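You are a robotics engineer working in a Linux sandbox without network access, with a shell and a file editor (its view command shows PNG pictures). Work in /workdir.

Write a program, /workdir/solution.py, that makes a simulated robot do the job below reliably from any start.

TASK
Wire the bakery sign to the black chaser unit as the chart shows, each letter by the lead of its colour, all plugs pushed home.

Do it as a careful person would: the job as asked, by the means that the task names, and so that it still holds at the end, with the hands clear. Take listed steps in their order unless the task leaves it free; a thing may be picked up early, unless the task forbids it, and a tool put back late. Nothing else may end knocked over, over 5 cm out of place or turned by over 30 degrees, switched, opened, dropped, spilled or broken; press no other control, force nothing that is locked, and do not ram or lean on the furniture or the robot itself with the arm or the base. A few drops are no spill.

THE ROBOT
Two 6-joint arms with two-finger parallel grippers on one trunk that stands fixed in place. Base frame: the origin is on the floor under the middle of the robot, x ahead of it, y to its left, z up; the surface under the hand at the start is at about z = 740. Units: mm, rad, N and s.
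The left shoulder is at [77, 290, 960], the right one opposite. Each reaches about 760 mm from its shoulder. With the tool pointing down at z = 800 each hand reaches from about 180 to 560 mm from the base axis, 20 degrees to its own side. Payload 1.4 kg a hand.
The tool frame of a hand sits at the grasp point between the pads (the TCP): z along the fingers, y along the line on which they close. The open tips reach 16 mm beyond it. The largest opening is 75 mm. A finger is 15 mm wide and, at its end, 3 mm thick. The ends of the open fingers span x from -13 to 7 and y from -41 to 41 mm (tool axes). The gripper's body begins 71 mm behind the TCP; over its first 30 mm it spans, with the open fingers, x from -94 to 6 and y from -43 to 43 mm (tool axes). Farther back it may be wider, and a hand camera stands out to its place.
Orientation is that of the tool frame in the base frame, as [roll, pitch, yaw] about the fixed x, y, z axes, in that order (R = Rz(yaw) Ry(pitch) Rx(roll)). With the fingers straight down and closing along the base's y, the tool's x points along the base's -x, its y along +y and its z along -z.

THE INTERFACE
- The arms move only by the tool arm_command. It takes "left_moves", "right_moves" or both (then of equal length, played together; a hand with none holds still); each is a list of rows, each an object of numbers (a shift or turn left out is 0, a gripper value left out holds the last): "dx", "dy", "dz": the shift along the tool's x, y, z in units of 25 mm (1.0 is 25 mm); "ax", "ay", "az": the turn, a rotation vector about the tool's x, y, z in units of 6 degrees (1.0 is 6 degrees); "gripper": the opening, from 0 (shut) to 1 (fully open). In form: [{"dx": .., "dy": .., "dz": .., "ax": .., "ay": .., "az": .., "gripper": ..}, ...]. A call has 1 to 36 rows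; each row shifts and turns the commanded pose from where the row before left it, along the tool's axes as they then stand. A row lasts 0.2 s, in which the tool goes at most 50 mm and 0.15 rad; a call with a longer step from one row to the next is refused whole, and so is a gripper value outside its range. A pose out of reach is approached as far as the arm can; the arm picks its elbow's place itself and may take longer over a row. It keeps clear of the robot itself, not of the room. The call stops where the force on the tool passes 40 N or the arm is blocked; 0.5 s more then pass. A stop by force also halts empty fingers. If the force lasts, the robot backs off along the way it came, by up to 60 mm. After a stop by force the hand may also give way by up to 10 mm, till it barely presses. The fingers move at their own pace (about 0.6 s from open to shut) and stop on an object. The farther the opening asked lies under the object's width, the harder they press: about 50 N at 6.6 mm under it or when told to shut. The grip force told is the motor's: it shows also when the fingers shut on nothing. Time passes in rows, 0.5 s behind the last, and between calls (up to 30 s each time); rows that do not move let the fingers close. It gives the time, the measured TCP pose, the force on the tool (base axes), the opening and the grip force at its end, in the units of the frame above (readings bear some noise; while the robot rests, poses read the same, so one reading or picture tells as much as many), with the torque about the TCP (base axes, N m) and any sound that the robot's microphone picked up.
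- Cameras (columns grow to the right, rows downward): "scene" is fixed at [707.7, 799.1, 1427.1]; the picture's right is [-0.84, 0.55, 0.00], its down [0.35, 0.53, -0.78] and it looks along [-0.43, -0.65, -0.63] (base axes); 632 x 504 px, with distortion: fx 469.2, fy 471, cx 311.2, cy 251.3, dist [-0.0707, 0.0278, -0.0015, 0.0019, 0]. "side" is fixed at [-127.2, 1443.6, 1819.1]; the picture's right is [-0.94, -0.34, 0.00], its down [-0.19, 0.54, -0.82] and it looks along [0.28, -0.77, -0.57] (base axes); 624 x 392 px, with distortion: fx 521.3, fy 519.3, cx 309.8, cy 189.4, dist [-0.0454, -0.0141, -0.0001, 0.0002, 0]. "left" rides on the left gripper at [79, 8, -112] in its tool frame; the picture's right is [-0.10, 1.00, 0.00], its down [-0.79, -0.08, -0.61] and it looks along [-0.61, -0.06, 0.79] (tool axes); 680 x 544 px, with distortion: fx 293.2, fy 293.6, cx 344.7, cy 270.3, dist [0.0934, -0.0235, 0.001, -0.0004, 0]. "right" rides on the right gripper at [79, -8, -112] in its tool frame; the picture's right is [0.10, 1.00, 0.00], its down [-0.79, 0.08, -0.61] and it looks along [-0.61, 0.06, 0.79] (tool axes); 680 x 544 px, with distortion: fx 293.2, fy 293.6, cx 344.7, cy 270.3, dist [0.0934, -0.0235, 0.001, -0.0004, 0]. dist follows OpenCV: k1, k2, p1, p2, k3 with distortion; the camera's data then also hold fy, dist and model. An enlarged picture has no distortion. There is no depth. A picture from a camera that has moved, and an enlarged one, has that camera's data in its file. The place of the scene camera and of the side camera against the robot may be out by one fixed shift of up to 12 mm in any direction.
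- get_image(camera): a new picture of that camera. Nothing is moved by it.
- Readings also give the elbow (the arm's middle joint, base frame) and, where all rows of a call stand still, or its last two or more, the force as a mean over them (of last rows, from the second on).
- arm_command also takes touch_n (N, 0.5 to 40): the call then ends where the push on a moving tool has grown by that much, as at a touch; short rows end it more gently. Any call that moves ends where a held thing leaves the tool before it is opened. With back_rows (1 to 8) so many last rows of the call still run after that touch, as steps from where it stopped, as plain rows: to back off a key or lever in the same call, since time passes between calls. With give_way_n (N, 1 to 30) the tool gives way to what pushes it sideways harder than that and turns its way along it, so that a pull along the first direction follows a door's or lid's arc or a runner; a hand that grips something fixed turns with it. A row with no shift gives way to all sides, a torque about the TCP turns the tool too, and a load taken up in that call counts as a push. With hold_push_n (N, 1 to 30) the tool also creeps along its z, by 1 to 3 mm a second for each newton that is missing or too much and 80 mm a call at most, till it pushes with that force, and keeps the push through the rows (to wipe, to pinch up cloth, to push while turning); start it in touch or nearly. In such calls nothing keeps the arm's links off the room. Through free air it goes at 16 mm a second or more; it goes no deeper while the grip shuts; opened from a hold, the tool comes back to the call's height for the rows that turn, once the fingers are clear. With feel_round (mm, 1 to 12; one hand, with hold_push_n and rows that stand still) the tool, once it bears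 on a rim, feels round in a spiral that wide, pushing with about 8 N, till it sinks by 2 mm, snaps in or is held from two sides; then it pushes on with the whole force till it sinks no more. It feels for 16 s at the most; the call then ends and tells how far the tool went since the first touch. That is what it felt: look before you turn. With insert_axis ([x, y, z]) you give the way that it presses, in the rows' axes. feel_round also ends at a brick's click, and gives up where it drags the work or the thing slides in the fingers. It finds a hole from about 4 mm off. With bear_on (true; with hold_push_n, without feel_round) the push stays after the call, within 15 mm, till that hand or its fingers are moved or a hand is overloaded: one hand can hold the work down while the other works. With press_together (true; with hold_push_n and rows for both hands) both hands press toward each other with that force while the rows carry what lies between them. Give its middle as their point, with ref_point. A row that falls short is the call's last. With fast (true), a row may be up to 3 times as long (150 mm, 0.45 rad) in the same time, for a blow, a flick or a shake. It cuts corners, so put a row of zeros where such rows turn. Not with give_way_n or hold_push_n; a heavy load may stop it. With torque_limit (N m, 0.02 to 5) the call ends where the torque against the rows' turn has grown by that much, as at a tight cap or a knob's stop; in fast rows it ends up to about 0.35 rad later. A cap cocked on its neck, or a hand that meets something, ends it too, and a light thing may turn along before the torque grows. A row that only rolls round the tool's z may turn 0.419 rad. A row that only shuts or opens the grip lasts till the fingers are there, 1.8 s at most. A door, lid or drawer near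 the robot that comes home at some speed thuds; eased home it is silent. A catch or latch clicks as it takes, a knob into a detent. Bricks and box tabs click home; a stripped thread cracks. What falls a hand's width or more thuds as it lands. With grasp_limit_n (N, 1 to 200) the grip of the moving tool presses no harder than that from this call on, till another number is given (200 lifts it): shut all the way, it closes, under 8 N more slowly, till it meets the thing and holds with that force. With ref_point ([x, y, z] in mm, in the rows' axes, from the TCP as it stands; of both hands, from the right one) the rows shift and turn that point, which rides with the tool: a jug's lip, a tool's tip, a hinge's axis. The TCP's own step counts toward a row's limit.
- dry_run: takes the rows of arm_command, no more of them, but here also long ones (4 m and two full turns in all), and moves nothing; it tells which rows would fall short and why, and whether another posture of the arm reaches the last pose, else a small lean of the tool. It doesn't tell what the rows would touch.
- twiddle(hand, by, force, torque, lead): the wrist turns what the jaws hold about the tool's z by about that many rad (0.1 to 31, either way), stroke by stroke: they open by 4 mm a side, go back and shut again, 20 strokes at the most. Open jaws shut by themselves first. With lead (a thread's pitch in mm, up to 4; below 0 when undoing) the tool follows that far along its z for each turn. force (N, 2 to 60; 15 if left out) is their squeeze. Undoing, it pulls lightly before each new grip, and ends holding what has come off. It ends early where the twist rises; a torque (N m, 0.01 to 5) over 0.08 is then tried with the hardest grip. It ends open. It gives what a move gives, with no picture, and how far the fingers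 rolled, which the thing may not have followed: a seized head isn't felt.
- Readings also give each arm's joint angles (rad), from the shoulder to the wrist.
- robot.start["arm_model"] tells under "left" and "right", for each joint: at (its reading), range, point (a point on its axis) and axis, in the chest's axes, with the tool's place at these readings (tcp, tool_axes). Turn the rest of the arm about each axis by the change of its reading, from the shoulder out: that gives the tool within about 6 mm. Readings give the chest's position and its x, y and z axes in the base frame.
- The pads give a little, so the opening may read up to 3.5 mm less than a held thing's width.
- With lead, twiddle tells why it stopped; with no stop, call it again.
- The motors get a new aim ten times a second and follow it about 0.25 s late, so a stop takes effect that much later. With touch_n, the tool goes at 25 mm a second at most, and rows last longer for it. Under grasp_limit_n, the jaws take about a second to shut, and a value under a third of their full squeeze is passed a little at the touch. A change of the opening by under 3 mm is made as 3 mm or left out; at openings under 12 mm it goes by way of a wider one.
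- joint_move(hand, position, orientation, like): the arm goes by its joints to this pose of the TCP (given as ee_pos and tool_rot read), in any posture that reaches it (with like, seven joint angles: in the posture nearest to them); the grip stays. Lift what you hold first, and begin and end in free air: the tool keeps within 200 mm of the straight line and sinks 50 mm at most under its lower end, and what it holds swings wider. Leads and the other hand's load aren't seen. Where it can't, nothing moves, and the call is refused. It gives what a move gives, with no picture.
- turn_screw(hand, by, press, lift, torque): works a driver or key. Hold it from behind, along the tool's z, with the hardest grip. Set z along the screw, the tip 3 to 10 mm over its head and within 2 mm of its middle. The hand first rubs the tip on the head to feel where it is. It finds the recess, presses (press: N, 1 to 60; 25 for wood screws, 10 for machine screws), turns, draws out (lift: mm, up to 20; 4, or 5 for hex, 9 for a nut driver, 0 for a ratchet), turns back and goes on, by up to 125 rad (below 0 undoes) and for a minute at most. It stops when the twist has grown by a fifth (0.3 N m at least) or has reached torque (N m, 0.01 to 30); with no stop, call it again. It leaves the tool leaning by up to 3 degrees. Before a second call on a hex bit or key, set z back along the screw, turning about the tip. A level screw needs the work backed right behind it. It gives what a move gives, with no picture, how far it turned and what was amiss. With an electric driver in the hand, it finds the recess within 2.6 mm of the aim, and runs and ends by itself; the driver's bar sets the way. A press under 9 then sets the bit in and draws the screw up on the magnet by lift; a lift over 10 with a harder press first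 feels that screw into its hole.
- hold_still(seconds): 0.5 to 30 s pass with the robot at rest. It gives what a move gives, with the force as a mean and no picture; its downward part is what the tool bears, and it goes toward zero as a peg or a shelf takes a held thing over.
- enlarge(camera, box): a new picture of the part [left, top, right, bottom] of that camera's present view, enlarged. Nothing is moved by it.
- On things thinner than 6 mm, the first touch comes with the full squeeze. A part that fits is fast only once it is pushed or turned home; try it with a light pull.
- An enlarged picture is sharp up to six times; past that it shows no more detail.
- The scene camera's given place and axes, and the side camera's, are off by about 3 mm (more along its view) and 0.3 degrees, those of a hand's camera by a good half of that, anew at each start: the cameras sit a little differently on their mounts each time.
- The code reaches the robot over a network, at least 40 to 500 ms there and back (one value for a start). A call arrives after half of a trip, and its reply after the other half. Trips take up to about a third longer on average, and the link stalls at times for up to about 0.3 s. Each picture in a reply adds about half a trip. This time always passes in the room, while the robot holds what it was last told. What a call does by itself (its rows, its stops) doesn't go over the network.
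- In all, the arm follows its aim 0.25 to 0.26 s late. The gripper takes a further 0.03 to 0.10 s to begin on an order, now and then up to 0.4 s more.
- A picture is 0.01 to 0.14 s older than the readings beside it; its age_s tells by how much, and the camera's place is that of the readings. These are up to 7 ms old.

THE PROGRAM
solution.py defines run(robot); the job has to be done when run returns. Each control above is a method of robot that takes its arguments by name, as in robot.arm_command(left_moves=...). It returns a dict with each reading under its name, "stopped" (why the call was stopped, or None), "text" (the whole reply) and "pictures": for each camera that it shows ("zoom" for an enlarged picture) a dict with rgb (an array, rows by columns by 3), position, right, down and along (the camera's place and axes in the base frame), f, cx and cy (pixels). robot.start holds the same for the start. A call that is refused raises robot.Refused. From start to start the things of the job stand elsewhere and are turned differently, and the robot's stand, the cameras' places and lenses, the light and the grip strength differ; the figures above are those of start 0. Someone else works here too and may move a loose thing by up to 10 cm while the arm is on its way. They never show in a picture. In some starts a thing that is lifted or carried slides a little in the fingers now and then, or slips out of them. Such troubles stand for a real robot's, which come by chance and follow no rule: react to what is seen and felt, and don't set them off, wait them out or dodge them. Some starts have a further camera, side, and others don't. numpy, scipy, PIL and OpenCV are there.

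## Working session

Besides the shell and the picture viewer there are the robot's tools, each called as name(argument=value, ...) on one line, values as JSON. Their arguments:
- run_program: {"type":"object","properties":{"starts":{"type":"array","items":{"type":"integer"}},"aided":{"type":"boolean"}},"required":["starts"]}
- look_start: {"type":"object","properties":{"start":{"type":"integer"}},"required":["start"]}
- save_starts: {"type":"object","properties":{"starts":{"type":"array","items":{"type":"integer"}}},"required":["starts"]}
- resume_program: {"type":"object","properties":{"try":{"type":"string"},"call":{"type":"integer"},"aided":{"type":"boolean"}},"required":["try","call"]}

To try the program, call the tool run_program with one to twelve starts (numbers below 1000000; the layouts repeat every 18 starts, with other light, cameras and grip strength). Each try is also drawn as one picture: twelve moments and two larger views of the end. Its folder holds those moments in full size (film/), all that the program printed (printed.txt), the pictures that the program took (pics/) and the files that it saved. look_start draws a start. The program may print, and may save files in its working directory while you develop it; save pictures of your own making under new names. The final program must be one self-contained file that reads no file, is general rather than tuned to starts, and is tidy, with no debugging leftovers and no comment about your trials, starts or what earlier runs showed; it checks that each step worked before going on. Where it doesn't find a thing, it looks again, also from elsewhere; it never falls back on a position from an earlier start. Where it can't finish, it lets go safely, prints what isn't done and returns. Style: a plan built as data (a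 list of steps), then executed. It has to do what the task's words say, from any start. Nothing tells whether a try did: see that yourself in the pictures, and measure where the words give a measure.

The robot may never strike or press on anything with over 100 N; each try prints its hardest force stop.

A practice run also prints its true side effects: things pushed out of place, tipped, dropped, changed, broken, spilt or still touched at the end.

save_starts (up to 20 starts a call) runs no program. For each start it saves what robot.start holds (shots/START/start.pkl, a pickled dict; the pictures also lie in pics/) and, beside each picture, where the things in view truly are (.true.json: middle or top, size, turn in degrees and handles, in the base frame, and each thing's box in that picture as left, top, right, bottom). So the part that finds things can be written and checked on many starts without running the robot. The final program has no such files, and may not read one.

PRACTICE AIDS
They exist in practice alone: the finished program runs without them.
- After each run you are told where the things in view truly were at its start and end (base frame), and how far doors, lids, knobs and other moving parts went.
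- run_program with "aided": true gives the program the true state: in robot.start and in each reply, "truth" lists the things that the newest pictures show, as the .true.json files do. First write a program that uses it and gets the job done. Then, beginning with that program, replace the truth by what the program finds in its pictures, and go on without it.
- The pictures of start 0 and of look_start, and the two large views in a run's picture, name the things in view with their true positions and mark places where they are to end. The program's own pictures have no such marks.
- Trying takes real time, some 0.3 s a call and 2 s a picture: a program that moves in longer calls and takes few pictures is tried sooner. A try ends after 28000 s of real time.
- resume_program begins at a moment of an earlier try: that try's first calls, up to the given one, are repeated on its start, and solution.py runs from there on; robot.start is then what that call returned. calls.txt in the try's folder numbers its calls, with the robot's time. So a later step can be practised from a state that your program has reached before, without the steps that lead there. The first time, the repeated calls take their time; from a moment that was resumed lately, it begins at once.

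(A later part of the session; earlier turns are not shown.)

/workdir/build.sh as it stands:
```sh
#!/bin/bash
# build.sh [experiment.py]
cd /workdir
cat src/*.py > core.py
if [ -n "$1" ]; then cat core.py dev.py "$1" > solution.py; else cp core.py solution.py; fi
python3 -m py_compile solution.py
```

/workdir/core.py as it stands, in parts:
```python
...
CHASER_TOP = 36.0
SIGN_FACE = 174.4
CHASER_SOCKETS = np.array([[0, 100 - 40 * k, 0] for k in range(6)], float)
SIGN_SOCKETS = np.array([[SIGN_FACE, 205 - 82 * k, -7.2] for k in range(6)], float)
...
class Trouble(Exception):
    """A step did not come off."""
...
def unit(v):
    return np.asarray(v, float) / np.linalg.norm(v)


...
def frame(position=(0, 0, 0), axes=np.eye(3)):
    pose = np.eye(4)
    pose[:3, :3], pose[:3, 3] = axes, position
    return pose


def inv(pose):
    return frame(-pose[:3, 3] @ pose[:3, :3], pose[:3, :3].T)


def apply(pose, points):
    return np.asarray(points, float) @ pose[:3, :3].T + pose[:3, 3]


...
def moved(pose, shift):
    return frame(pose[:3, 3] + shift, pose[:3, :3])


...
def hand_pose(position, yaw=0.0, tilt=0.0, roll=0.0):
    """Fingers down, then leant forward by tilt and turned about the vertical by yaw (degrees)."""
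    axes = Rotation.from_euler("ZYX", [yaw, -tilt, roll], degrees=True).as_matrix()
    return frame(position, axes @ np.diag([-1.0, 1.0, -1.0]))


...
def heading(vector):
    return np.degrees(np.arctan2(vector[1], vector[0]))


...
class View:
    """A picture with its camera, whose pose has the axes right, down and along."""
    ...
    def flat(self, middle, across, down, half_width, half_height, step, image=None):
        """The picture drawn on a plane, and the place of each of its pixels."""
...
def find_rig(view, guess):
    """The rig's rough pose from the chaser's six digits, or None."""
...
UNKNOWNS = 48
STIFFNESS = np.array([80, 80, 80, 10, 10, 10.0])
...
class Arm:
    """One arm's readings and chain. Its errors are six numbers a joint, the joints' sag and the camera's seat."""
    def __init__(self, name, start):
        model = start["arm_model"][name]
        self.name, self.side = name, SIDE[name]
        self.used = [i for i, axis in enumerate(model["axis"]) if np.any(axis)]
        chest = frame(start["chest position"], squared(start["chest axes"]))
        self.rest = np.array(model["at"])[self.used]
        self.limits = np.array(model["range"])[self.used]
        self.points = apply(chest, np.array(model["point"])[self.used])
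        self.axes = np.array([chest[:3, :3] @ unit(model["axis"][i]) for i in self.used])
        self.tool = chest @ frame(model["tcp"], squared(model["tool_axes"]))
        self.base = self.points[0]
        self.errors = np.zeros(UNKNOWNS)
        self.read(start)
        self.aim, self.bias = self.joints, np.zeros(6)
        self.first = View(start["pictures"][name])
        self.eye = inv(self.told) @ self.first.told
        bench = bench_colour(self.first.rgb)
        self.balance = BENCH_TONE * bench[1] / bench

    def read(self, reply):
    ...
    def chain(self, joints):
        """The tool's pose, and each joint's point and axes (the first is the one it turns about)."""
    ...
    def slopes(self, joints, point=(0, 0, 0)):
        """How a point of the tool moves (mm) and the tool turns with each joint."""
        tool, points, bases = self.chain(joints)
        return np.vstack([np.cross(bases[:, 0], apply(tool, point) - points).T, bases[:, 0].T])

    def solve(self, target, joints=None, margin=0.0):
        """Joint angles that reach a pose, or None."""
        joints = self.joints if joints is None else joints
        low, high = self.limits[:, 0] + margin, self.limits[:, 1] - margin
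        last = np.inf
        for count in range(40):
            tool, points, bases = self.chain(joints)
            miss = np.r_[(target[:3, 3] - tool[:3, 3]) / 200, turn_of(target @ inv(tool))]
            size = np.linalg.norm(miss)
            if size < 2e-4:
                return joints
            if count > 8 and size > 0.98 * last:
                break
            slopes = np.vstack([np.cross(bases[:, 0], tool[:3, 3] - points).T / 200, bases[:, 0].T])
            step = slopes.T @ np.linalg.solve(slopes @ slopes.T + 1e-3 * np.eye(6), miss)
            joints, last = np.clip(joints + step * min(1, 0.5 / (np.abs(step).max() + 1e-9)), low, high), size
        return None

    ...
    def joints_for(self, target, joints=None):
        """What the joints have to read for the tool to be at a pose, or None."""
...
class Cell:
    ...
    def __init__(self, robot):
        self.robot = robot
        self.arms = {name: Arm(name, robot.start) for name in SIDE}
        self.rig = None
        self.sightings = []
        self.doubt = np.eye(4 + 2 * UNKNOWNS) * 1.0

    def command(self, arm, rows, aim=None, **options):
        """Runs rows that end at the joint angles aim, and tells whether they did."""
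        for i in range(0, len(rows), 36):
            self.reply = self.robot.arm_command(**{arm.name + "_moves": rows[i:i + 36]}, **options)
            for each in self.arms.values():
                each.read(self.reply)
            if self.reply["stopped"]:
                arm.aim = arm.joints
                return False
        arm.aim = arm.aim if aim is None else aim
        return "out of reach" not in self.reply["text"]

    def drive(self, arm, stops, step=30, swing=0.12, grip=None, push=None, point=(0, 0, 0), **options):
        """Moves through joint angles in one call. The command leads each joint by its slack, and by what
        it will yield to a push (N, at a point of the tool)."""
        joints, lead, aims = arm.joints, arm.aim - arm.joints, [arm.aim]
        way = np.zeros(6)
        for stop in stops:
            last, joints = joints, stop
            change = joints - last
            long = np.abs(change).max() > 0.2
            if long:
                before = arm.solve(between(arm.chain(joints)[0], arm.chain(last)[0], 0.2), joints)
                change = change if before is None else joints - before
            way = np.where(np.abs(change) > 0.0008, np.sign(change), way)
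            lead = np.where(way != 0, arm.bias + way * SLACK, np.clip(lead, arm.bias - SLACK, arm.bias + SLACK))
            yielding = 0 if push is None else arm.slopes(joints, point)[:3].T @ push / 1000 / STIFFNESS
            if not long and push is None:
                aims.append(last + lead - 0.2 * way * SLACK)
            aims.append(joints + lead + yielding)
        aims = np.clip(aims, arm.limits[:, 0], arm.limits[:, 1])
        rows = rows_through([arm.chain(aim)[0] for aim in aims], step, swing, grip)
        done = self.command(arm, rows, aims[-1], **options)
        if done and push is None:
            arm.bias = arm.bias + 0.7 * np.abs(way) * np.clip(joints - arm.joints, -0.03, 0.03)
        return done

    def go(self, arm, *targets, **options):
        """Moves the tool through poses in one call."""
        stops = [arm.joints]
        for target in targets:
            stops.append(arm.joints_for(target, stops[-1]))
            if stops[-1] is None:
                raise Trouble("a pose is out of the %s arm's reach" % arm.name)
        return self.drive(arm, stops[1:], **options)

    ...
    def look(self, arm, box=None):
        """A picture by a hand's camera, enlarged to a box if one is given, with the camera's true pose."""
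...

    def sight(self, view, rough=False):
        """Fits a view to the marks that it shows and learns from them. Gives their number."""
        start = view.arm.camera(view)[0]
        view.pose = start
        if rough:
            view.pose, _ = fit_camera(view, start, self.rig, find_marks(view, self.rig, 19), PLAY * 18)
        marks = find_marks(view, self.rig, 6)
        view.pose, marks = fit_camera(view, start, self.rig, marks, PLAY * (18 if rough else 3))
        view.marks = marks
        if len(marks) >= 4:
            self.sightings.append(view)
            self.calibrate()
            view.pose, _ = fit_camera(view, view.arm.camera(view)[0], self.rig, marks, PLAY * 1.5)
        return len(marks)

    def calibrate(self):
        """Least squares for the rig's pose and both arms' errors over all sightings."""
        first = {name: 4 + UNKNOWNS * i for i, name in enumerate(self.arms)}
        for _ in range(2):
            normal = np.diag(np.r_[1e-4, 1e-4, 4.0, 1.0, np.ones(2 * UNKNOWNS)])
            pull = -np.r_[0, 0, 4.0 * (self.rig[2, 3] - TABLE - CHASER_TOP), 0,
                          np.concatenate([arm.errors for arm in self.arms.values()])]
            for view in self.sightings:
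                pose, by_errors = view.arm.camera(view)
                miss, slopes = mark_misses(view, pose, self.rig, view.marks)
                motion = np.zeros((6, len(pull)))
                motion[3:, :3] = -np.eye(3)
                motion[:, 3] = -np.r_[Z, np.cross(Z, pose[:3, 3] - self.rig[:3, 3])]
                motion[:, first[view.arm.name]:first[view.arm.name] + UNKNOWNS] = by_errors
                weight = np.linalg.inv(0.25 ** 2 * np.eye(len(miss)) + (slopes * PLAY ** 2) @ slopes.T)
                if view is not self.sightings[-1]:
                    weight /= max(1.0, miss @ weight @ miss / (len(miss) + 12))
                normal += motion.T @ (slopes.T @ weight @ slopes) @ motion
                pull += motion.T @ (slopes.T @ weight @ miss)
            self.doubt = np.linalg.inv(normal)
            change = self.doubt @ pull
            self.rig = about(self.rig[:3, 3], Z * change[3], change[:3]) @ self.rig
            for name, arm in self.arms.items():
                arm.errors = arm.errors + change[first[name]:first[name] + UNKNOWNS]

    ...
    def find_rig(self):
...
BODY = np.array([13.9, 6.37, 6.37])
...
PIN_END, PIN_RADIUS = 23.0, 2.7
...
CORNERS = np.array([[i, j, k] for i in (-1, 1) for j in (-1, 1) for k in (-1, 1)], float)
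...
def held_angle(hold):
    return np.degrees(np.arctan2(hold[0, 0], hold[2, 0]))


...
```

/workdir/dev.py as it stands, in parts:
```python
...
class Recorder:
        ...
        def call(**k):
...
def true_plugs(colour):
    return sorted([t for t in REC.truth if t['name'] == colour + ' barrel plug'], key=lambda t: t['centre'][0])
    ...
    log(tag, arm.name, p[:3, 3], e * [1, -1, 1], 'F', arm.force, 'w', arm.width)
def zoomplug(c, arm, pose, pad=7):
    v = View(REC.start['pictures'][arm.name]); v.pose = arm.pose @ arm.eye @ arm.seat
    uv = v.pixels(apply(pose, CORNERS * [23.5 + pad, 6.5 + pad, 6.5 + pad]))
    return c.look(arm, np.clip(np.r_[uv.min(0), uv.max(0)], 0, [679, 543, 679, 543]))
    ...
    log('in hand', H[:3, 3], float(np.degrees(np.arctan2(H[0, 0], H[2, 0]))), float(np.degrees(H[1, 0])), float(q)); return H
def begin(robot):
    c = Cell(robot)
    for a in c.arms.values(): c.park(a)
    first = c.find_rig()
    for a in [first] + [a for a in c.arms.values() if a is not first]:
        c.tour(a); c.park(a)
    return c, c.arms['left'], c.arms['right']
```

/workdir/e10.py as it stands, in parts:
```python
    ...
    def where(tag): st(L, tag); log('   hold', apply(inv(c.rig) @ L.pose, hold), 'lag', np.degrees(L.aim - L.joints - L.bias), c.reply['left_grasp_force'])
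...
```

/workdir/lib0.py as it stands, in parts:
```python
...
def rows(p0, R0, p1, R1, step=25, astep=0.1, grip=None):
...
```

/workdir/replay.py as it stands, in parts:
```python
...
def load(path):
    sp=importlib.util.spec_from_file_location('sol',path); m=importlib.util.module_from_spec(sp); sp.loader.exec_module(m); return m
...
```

```bash
cd /workdir; python3 - <<'EOF'
import json,numpy as np
for s in (0,9):
  seen=set()
  for cam in ('scene','left','right'):
    d=json.load(open('shots/%d/pics/000_%s.true.json'%(s,cam)))
    for t in d['things']:
        if 'plug' in t['name'] or t['name'] in seen: continue
        seen.add(t['name']); print(s,{k:v for k,v in t.items() if k!='box'})
EOF
ls runs/004_start0/pics | head -30; grep -n "chart\|55" e2.py e3.py e4.py | head
```

```text
0 {'name': 'green jumper lead', 'centre': [465.0, -312.0, 743.0], 'corners': [[595.0, -330.0, 746.0], [334.0, -293.0, 746.0], [334.0, -293.0, 746.0], [595.0, -330.0, 746.0]], 'top_z': 746.0}
0 {'name': 'red jumper lead', 'centre': [444.0, 435.0, 743.0], 'corners': [[573.0, 404.0, 746.0], [316.0, 467.0, 746.0], [316.0, 467.0, 746.0], [573.0, 404.0, 746.0]], 'top_z': 746.0}
0 {'name': 'yellow jumper lead', 'centre': [346.0, -350.0, 743.0], 'corners': [[478.0, -357.0, 746.0], [215.0, -342.0, 746.0], [215.0, -342.0, 746.0], [478.0, -357.0, 746.0]], 'top_z': 746.0}
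0 {'name': 'blue jumper lead', 'centre': [483.0, 293.0, 743.0], 'corners': [[615.0, 301.0, 746.0], [615.0, 301.0, 746.0], [351.0, 287.0, 746.0], [351.0, 287.0, 746.0]], 'top_z': 746.0}
0 {'name': 'white jumper lead', 'centre': [355.0, 350.0, 743.0], 'corners': [[487.0, 355.0, 746.0], [487.0, 355.0, 746.0], [223.0, 346.0, 746.0], [223.0, 346.0, 746.0]], 'top_z': 746.0}
0 {'name': 'orange jumper lead', 'centre': [431.0, -240.0, 743.0], 'corners': [[561.0, -262.0, 746.0], [301.0, -216.0, 746.0], [301.0, -216.0, 746.0], [561.0, -262.0, 746.0]], 'top_z': 746.0}
9 {'name': 'green jumper lead', 'centre': [547.0, -306.0, 748.0], 'corners': [[676.0, -334.0, 746.0], [425.0, -259.0, 746.0], [425.0, -259.0, 746.0], [676.0, -334.0, 746.0]], 'top_z': 754.0}
9 {'name': 'red jumper lead', 'centre': [489.0, 331.0, 743.0], 'corners': [[617.0, 301.0, 746.0], [363.0, 369.0, 747.0], [363.0, 369.0, 747.0], [617.0, 301.0, 746.0]], 'top_z': 747.0}
9 {'name': 'yellow jumper lead', 'centre': [444.0, -306.0, 743.0], 'corners': [[570.0, -344.0, 746.0], [319.0, -263.0, 746.0], [319.0, -263.0, 746.0], [570.0, -344.0, 746.0]], 'top_z': 746.0}
9 {'name': 'blue jumper lead', 'centre': [398.0, 275.0, 743.0], 'corners': [[530.0, 272.0, 746.0], [266.0, 280.0, 746.0], [266.0, 280.0, 746.0], [530.0, 272.0, 746.0]], 'top_z': 746.0}
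9 {'name': 'white jumper lead', 'centre': [405.0, 357.0, 743.0], 'corners': [[537.0, 357.0, 746.0], [537.0, 357.0, 746.0], [274.0, 359.0, 746.0], [274.0, 359.0, 746.0]], 'top_z': 746.0}
9 {'name': 'orange jumper lead', 'centre': [426.0, -305.0, 744.0], 'corners': [[557.0, -296.0, 746.0], [557.0, -296.0, 746.0], [295.0, -303.0, 747.0], [295.0, -303.0, 747.0]], 'top_z': 747.0}
000_left.json
000_left.png
000_right.json
000_right.png
000_scene.json
000_scene.png
000_side.json
000_side.png
005_left.json
005_left.png
007_left.json
007_left.png
009_left.json
009_left.png
011_left.json
011_left.png
014_left.json
014_left.png
017_left.json
017_left.png
019_left.json
019_left.png
021_left.json
021_left.png
024_left.json
024_left.png
027_right.json
027_right.png
030_right.json
030_right.png
e3.py:20:    c.go(R, aim(R, apply(c.rig, [75, -170, 100]), apply(c.rig, [55, 112, 0]))); st(R)
e3.py:22:    for x, z, t in ((63, 8, 40), (58, 14, 25), (55, 17, 10), (53, 17, 5)):
e4.py:20:    c.go(R, aim(R, apply(c.rig, [75, -170, 100]), apply(c.rig, [55, 112, 0]))); st(R)
e4.py:23:    path = [at(72, 0, 45), at(55, 4, 42), at(52, 6, 25), at(51, 7, 10)]
```

View /workdir/shots/9/pics/000_scene.png

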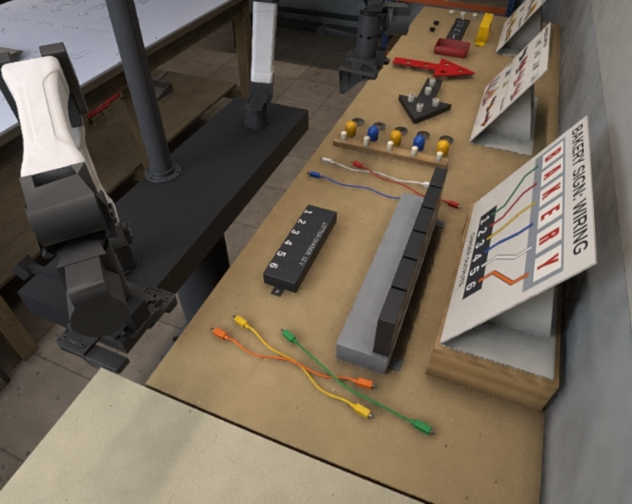

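```bash
cd /workdir; cat > src/50_room.py <<'EOF'

# ---------------------------------------------------------------- where a hand has room

# Boxes in the rig's frame: the chaser, the sign's foot, its letters, and the chart's stand.
FIXTURES = np.array([[(-38.5, -129, -CHASER_TOP), (38.5, 129, 0)],
                     [(SIGN_FACE, -252, -CHASER_TOP), (275, 252, 12)],
                     [(243, -250, -CHASER_TOP), (265, 250, 113)],
                     [(340, -260, -CHASER_TOP), (520, 260, 300)]])
CHEST_PLATE = np.array([(-200, -410, 800), (150, 410, 845)], float)
LENS = np.array([86.0, 0, -118])
PAD = np.array([-5.0, 0, 9])
CRUISE = 120.0


def line(corners, step=7):
    corners = np.array(corners, float)
    return np.vstack([np.linspace(a, b, int(np.linalg.norm(b - a) / step) + 2) for a, b in zip(corners, corners[1:])])


FINGER = line([(6, 0, -70), (6, 0, 16), (-10, 0, 16), (-24, 0, 0), (-42, 0, -23), (-60, 0, -39), (-94, 0, -55)])
PALM = np.vstack([line([(6, -43, z), (6, 43, z), (-94, 43, z), (-94, -43, z), (6, -43, z)], 15) for z in (-60, -100)]
                 + [line([(6, 0, -95), LENS + Z * 14], 15), LENS + CORNERS * (14, 22, 14)])


def box_gap(points, box):
    """How far points keep from a box; below zero inside it."""
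    out = np.maximum(box[0] - points, points - box[1])
    return np.linalg.norm(np.maximum(out, 0), axis=-1) + np.minimum(out.max(-1), 0)


def hidden_by(points, eye, boxes):
    """Whether a box stands between the eye and each point."""
    rays = np.where(np.abs(points - eye) < 1e-9, 1e-9, points - eye)
    hidden = np.zeros(points.shape[:-1], bool)
    for low, high in boxes:
        a, b = (low - eye) / rays, (high - eye) / rays
        enters, leaves = np.minimum(a, b).max(-1), np.maximum(a, b).min(-1)
        hidden |= (enters < leaves) & (enters < 1) & (leaves > 0)
    return hidden


def clearance(arm, joints, pose, rig, boxes, width):
    """The least gap between a hand that is open by width and the boxes of the rig."""
    fingers = np.vstack([FINGER + Y * side * (width / 2 + out) for side in (-1, 1) for out in (0, 4)])
    hand = apply(inv(rig) @ pose, np.vstack([fingers, PALM]))
    tool, points, bases = arm.chain(joints)
    wrist = apply(inv(rig) @ pose @ inv(tool), [points[3], points[4], points[4] + 30 * bases[4, 0]])
    return min(min(box_gap(hand, box).min(), box_gap(wrist, box).min() - 38) for box in boxes)


def off_the_chest(told):
    """Whether the robot lets its hand be sent to a pose, for the plate at its chest."""
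    return box_gap(apply(told, LENS), CHEST_PLATE) > 36 and box_gap(apply(told, FINGER), CHEST_PLATE).min() > 24


def posture(arm, pose, push=(0, 0, 0), spare=10):
    """Joint angles for a pose that leave some reach to spare and allow a push (N), or None."""
    joints = arm.joints_for(pose, arm.ready)
    if joints is None:
        return None
    sent = joints + arm.yielding(joints, push)
    inside = (np.minimum(joints, sent) > arm.limits[:, 0] + 0.04) & (np.maximum(joints, sent) < arm.limits[:, 1] - 0.04)
    told = arm.chain(joints)[0]
    farther = moved(told, spare * unit((told[:3, 3] - arm.base) * [1, 1, 0]))
    if inside.all() and off_the_chest(told) and off_the_chest(arm.chain(sent)[0]) and arm.solve(farther, joints) is not None:
        return joints
    return None
EOF
python3 - <<'EOF'
import re
p='/workdir/src/30_arm.py'; s=open(p).read()
s=s.replace('''        self.aim, self.bias = self.joints, np.zeros(6)
''','''        self.aim, self.bias = self.joints, np.zeros(6)
        self.ready = self.solve(hand_pose([380, 220 * self.side, 840], 0, 10))
''')
s=s.replace('''    def solve(self, target, joints=None, margin=0.0):''','''    def yielding(self, joints, push, point=(0, 0, 0)):
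        """How far the joints give way when a point of the tool pushes with a force (N)."""
        return self.slopes(joints, point)[:3].T @ push / 1000 / STIFFNESS

    def solve(self, target, joints=None, margin=0.0):''')
s=s.replace('''        """Moves through joint angles in one call. The command leads each joint by its slack, and by what
        it will yield to a push (N, at a point of the tool)."""
        joints, lead, aims = arm.joints, arm.aim - arm.joints, [arm.aim]
        way = np.zeros(6)
        for stop in stops:
''','''        """Moves through joint angles in one call. The command leads each joint by its slack, and by what
        it will yield to a push (N, at a point of the tool; one for all stops or one for each)."""
        joints, lead, aims = arm.joints, arm.aim - arm.joints, [arm.aim]
        way = np.zeros(6)
        for stop, force in zip(stops, np.broadcast_to(0 if push is None else push, (len(stops), 3))):
''')
s=s.replace('''            yielding = 0 if push is None else arm.slopes(joints, point)[:3].T @ push / 1000 / STIFFNESS
''','').replace("aims.append(joints + lead + yielding)","aims.append(joints + lead + arm.yielding(joints, force, point))")
open(p,'w').write(s)
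EOF
./build.sh; cat > a15.py <<'EOF'
import pickle, numpy as np, replay, time
m=replay.load('core.py'); from numpy import array
np.set_printoptions(precision=0,suppress=True,linewidth=200)
st=pickle.load(open('shots/0/start.pkl','rb')); A={n:m.Arm(n,st) for n in m.SIDE}
X,Y,Z=m.X,m.Y,m.Z
for rx,ry in ((262,-70),(262,120),(330,40),(395,-70),(395,120)):
    rig=m.frame([rx,ry,776]); at=lambda p,yaw,t: rig@m.hand_pose(p,yaw,t)@m.frame(-m.PAD)
    print('RIG',rx,ry); t0=time.time()
    for n,a in A.items():
        s=a.side
        ok=lambda T,push=(0,0,0): m.posture(a,T,push) is not None
        print(' ',n,'pivot',[(t,ok(at((72,112*s,-12),0,28+max(0,t-15)),-X*2.5),ok(at((49,112*s,2),0,t),-X*2.5)) for t in (5,13,21)])
        out=[]
        for k in range(6):
            p=m.CHASER_SOCKETS[k]+Z*20; az=m.heading(m.apply(rig,p)-a.base)
            g=[g for g in (20,28,36) if ok(at(p,az,g),-Z*25) and ok(at(p+Z*50,az,g))]
            out.append('%d:%s'%(k+1,g))
        print('     chaser',' '.join(out))
        print('     sign  ',' '.join('%d:%s'%(k+1,[t for t in (22,30) if ok(at(m.SIGN_SOCKETS[k]-X*18,0,t),X*20)]) for k in range(6)))
        print('     trail ',' '.join('%d:%s'%(y,[t for t in (22,30) if ok(at((105,y,-30),0,t))]) for y in (210,170,100,35,-35,-100,-170,-210)))
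        o=[]
        for y in (210,170,100,35,-35,-100,-170,-210):
            p=array([85,y,310]); az=m.heading(m.apply(rig,p)-a.base)
            o.append('%d:%s'%(y,min([t for t in (20,30,45,60,75) if ok(at(p,az,t))],default=None)))
        print('     lay   ',' '.join(o))
print(time.time()-t0)
EOF
python3 a15.py
```

```text
RIG 262 -70
  left pivot [(5, False, True), (13, False, True), (21, False, False)]
     chaser 1:[] 2:[] 3:[] 4:[] 5:[] 6:[20]
     sign   1:[22, 30] 2:[22, 30] 3:[22, 30] 4:[22, 30] 5:[] 6:[]
     trail  210:[22, 30] 170:[22, 30] 100:[22, 30] 35:[22, 30] -35:[22, 30] -100:[30] -170:[] -210:[]
     lay    210:20 170:20 100:30 35:30 -35:45 -100:45 -170:60 -210:75
  right pivot [(5, False, True), (13, False, True), (21, False, False)]
     chaser 1:[] 2:[] 3:[] 4:[] 5:[20] 6:[20]
     sign   1:[30] 2:[22, 30] 3:[22, 30] 4:[22, 30] 5:[22, 30] 6:[22, 30]
     trail  210:[22, 30] 170:[22, 30] 100:[22, 30] 35:[22, 30] -35:[22, 30] -100:[22, 30] -170:[22, 30] -210:[22, 30]
     lay    210:45 170:45 100:30 35:30 -35:20 -100:20 -170:20 -210:20
RIG 262 120
  left pivot [(5, False, True), (13, False, True), (21, False, False)]
     chaser 1:[20] 2:[20] 3:[20] 4:[20] 5:[] 6:[]
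     sign   1:[22, 30] 2:[22, 30] 3:[22, 30] 4:[22, 30] 5:[22, 30] 6:[22, 30]
     trail  210:[22, 30] 170:[22, 30] 100:[22, 30] 35:[22, 30] -35:[22, 30] -100:[22, 30] -170:[22, 30] -210:[22, 30]
     lay    210:20 170:20 100:20 35:20 -35:20 -100:30 -170:30 -210:45
  right pivot [(5, False, True), (13, False, True), (21, False, False)]
     chaser 1:[] 2:[20] 3:[20] 4:[] 5:[] 6:[]
     sign   1:[] 2:[] 3:[] 4:[22, 30] 5:[22, 30] 6:[22, 30]
     trail  210:[] 170:[] 100:[] 35:[22, 30] -35:[22, 30] -100:[22, 30] -170:[22, 30] -210:[22, 30]
     lay    210:75 170:75 100:60 35:45 -35:45 -100:30 -170:30 -210:20
RIG 330 40
  left pivot [(5, True, True), (13, True, True), (21, True, True)]
     chaser 1:[20] 2:[20] 3:[20] 4:[20, 28] 5:[20, 28] 6:[20, 28, 36]
     sign   1:[22, 30] 2:[22, 30] 3:[22, 30] 4:[22, 30] 5:[30] 6:[]
     trail  210:[22, 30] 170:[22, 30] 100:[22, 30] 35:[22, 30] -35:[22, 30] -100:[22, 30] -170:[30] -210:[]
     lay    210:20 170:20 100:30 35:30 -35:30 -100:45 -170:60 -210:60
  right pivot [(5, True, True), (13, True, True), (21, True, True)]
     chaser 1:[20, 28, 36] 2:[20, 28, 36] 3:[20, 28, 36] 4:[20, 28] 5:[20, 28] 6:[20]
     sign   1:[] 2:[] 3:[30] 4:[22, 30] 5:[22, 30] 6:[22, 30]
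     trail  210:[] 170:[] 100:[30] 35:[22, 30] -35:[22, 30] -100:[22, 30] -170:[22, 30] -210:[22, 30]
     lay    210:75 170:60 100:60 35:45 -35:30 -100:30 -170:30 -210:30
RIG 395 -70
  left pivot [(5, True, True), (13, True, True), (21, True, True)]
     chaser 1:[20, 28, 36] 2:[20, 28, 36] 3:[20, 28, 36] 4:[20, 28, 36] 5:[20, 28, 36] 6:[28, 36]
     sign   1:[22, 30] 2:[22, 30] 3:[30] 4:[] 5:[] 6:[]
     trail  210:[22, 30] 170:[22, 30] 100:[22, 30] 35:[22, 30] -35:[] -100:[] -170:[] -210:[]
     lay    210:30 170:30 100:45 35:45 -35:60 -100:60 -170:75 -210:None
  right pivot [(5, True, True), (13, True, True), (21, True, True)]
     chaser 1:[20, 28, 36] 2:[20, 28, 36] 3:[20, 28, 36] 4:[20, 28, 36] 5:[20, 28] 6:[20, 28]
     sign   1:[] 2:[] 3:[22, 30] 4:[22, 30] 5:[22, 30] 6:[22, 30]
     trail  210:[] 170:[] 100:[22, 30] 35:[22, 30] -35:[22, 30] -100:[22, 30] -170:[22, 30] -210:[22, 30]
     lay    210:60 170:60 100:45 35:45 -35:30 -100:30 -170:30 -210:30
RIG 395 120
  left pivot [(5, True, True), (13, True, True), (21, True, True)]
     chaser 1:[20, 28] 2:[20, 28] 3:[20, 28] 4:[20, 28, 36] 5:[20, 28, 36] 6:[20, 28, 36]
     sign   1:[22, 30] 2:[22, 30] 3:[22, 30] 4:[22, 30] 5:[30] 6:[]
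     trail  210:[22, 30] 170:[22, 30] 100:[22, 30] 35:[22, 30] -35:[22, 30] -100:[22, 30] -170:[22, 30] -210:[30]
     lay    210:30 170:30 100:30 35:30 -35:45 -100:45 -170:45 -210:60
  right pivot [(5, True, True), (13, True, True), (21, True, True)]
     chaser 1:[36] 2:[28, 36] 3:[20, 28, 36] 4:[20, 28, 36] 5:[20, 28, 36] 6:[20, 28, 36]
     sign   1:[] 2:[] 3:[] 4:[] 5:[30] 6:[22, 30]
     trail  210:[] 170:[] 100:[] 35:[] -35:[30] -100:[22, 30] -170:[22, 30] -210:[22, 30]
     lay    210:None 170:None 100:75 35:60 -35:60 -100:45 -170:45 -210:45
1.4051780700683594
```

```bash
cd /workdir; cat > a16.py <<'EOF'
import pickle, numpy as np, replay, json, cv2
m=replay.load('core.py')
np.set_printoptions(precision=0,suppress=True,linewidth=200)
out={}
for s in range(18):
    st=pickle.load(open('shots/%d/start.pkl'%s,'rb')); got=[]
    for cam in st['pictures']:
        v=m.View(st['pictures'][cam])
        try: r=m.find_rig(v,m.frame([340,0,776]))
        except Exception as e: r=None
        if r is not None: got.append((cam,r[:2,3],round(m.heading(r[:3,0]))))
    if not got or got[0][0]!='scene':
        v=m.View(st['pictures']['scene']); im,pl=v.flat(np.array([340,20,776.]),m.X,m.Y,200,300,1.0)
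        g=cv2.blur(im.max(2),(5,5)); k=np.zeros((298,117),np.float32); k[20:-20,20:-20]=-1; k-=k.mean()
        r=cv2.matchTemplate(np.minimum(g,np.percentile(g,60)),k,cv2.TM_CCOEFF_NORMED); i,j=np.unravel_index(r.argmax(),r.shape); got.append(('box',pl[i+149,j+58,:2],round(float(r.max()),2)))
    P={}
    for cam in st['pictures']:
        for t in json.load(open('shots/%d/pics/000_%s.true.json'%(s,cam)))['things']:
            if 'lead' in t['name']: c=np.array(t['corners']); P[t['name'][0]]=c[c[:,0].argmin(),:2]-[21,0]
    print(s,got,' '.join('%s%s'%(k,P[k]) for k in sorted(P)))
EOF
python3 a16.py 2>&1 | sed 's/array//g; s/\.//g'
```

```text
0 [('right', ([283,  25]), 1), ('left', ([289,  22]), 3), ('box', ([306,  88]), 048)] b[330 287] g[ 313 -293] o[ 280 -216] r[295 467] w[202 346] y[ 194 -342]
1 [('box', ([343,  67]), 066)] b[274 332] g[ 281 -314] o[ 305 -251] r[360 415] w[252 417] y[ 280 -352]
2 [('box', ([371,  66]), 065)] b[421 367] g[ 445 -186] o[ 331 -200] r[381 494] w[305 417] y[ 333 -275]
3 [('right', ([383,  51]), 0), ('box', ([401,  90]), 05)] b[337 330] g[ 411 -225] o[ 427 -272] r[412 309] w[298 458] y[ 292 -340]
4 [('right', ([381,  99]), 0), ('left', ([393,  99]), 3), ('box', ([402,  65]), 055)] b[406 294] g[ 306 -241] o[ 401 -203] r[400 407] w[299 394] y[ 323 -326]
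5 [('right', ([328, -19]), 1), ('left', ([331, -13]), 3), ('box', ([356, -34]), 064)] b[366 290] g[ 307 -357] o[ 258 -253] r[343 258] w[290 316] y[ 275 -417]
6 [('right', ([288, 102]), 1), ('left', ([288,  70]), 1), ('box', ([269, 126]), 063)] b[212 376] g[ 304 -195] o[ 254 -143] r[287 355] w[255 433] y[ 319 -310]
7 [('right', ([336, -72]), 2), ('box', ([ 343, -105]), 063)] b[250 235] g[ 388 -389] o[ 286 -335] r[257 355] w[349 289] y[ 280 -429]
8 [('scene', ([325, -18]), -1), ('left', ([343,  18]), 6)] b[268 300] g[ 354 -294] o[ 258 -305] r[353 335] w[248 253] y[ 244 -358]
9 [('box', ([344, -39]), 067)] b[245 280] g[ 404 -259] o[ 274 -303] r[342 369] w[253 359] y[ 298 -263]
10 [('box', ([391,  55]), 061)] b[366 331] g[ 359 -214] o[ 333 -280] r[323 437] w[296 393] y[ 388 -338]
11 [('left', ([286,  41]), 4), ('box', ([271,  95]), 055)] b[245 242] g[ 208 -288] o[ 195 -243] r[297 401] w[190 381] y[ 320 -337]
12 [('right', ([390,  37]), -1), ('left', ([398,  38]), 4), ('box', ([385,  81]), 06)] b[321 280] g[ 388 -284] o[ 411 -241] r[427 383] w[315 456] y[ 321 -366]
13 [('right', ([374,  90]), 1), ('box', ([201, 145]), 054)] b[322 323] g[ 404 -154] o[ 297 -235] r[353 484] w[324 413] y[ 346 -313]
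14 [('right', ([338, 119]), -3), ('box', ([352, 172]), 058)] b[246 423] g[ 366 -192] o[ 309 -127] r[303 525] w[385 494] y[ 243 -263]
15 [('right', ([321, -57]), 0), ('box', ([ 345, -101]), 065)] b[343 227] g[ 255 -386] o[ 353 -324] r[335 306] w[240 377] y[ 265 -425]
16 [('scene', ([374, 103]), 1)] b[387 384] g[ 442 -247] o[ 292 -179] r[307 525] w[317 442] y[ 383 -299]
17 [('left', ([343,  81]), 5), ('box', ([362, 136]), 057)] b[267 374] g[ 386 -271] o[ 286 -235] r[345 463] w[251 505] y[ 371 -309]
```

```bash
cd /workdir; cat > build.sh <<'EOF'
#!/bin/bash
# build.sh [experiment.py]; without an argument: the final program (lines marked #dev are left out)
cd /workdir
cat src/*.py > core.py
if [ -n "$1" ]; then cat core.py dev.py "$1" > solution.py; else grep -v '#dev$' core.py > solution.py; fi
python3 -m py_compile solution.py
EOF
python3 - <<'EOF'
p='/workdir/dev.py'; s=open(p).read()
i=s.index('def zoomplug'); j=s.index('def begin')
s=s[:i]+'''def hd(H): return 'c %s g %.1f' % (H[:3, 3], held_angle(H))
def pd(c, P): Q = inv(c.rig) @ P; return 'rig %s h %.0f' % (Q[:3, 3], heading(Q[:3, 0]))
def truth_rig(c, colour):
    return [np.round(apply(inv(c.rig), t['centre'])) for t in true_plugs(colour)] if REC.truth else None
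'''+s[j:]
open(p,'w').write(s)
p='/workdir/src/30_arm.py'; s=open(p).read()
s=s.replace('''            stops.append(arm.joints_for(target, stops[-1]))
            if stops[-1] is None:
                raise Trouble("a pose is out of the %s arm's reach" % arm.name)
''','''            joints = arm.joints_for(target, stops[-1])
            stops.append(arm.joints_for(target, arm.ready) if joints is None else joints)
            if stops[-1] is None:
                raise Trouble("a pose is out of the %s arm's reach" % arm.name)
''')
s=s.replace('''        self.reply = self.robot.arm_command(**{arm.name + "_moves": rows[i:i + 36]}, **options)
            for each in self.arms.values():
                each.read(self.reply)
            if self.reply["stopped"]:
''','''        reply = self.robot.arm_command(**{arm.name + "_moves": rows[i:i + 36]}, **options)
            for each in self.arms.values():
                each.read(reply)
            self.snaps += "heard: " in reply["text"] and "snap" in reply["text"].split("heard: ")[1].split("\\n")[0]
            if reply["stopped"]:
''').replace('"out of reach" not in self.reply["text"]','"out of reach" not in reply["text"]')
s=s.replace('''        self.sightings = []
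        self.doubt = np.eye(4 + 2 * UNKNOWNS) * 1.0
''','''        self.sightings = []
        self.snaps = 0
''').replace('''            self.doubt = np.linalg.inv(normal)
            change = self.doubt @ pull
''','''            change = np.linalg.solve(normal, pull)
''')
s=s.replace('''    def sight(self, view, rough=False):''','''    def look_at(self, arm, plug, around):
        """An enlarged picture of a plug and of what lies within so many mm of it."""
        pixels = arm.first.pixels(apply(plug, CORNERS * (np.r_[PIN_END, BODY[1:]] + around)), arm.pose @ arm.eye @ arm.seat)
        edge = np.array(arm.first.rgb.shape[1::-1])
        low = np.clip(pixels.min(0), 0, edge - 60)
        return self.look(arm, np.r_[low, np.clip(pixels.max(0), low + 50, edge - 1)])

    def sight(self, view, rough=False):''')
open(p,'w').write(s)
EOF
grep -n "heard" -r runs/019_start0/*.txt | head; python3 - <<'EOF'
import pickle
d=pickle.load(open('/workdir/runs/019_start0/rec.pkl','rb')); r=d['calls'][96][2]; print(r['text']); print([k for k in r])
EOF
```

```text
runs/019_start0/log.txt:39:  97    [heard: snap]
time: 133.0
left_ee_pos: [264.2, 23.7, 807.1]
left_tool_rot: [-3.119, 0.401, 2.138]
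left_ft_force: [-0.3, -4.7, 15.2]
left_moment: [-0.15, -0.1, 0.04]
left_grip_width: 11.9
left_grasp_force: 50.2
left_joint angles: [0.916, 0.311, 0.0, 2.217, 0.216, 1.513, -0.08]
left_elbow: [121.2, 220.0, 1211.0]
right_ee_pos: [286.5, -79.7, 854.9]
right_tool_rot: [3.026, 1.024, -1.686]
right_ft_force: [0.2, -0.2, 1.5]
right_moment: [-0.05, 0.04, -0.05]
right_grip_width: 74.9
right_grasp_force: 0.1
right_joint angles: [0.41, 0.073, 0.0, 2.548, -0.044, 0.656, -0.827]
right_elbow: [95.8, -284.1, 1223.1]
left joints allow a turn about the tool's z of: [0.524, -2.269]
chest position: [-0.1, -0.1, 960.1]
chest axes: [[1.0, 0.0, 0.0001], [0.0, 1.0, 0.0001], [-0.0001, -0.0001, 1.0]]
heard: snap
['stopped', 'text', 'time', 'left_ee_pos', 'left_tool_rot', 'left_ft_force', 'left_moment', 'left_grip_width', 'left_grasp_force', 'left_joint angles', 'left_elbow', 'right_ee_pos', 'right_tool_rot', 'right_ft_force', 'right_moment', 'right_grip_width', 'right_grasp_force', 'right_joint angles', 'right_elbow', "left joints allow a turn about the tool's z of", 'chest position', 'chest axes', 'heard', 'truth', 'pictures']
```

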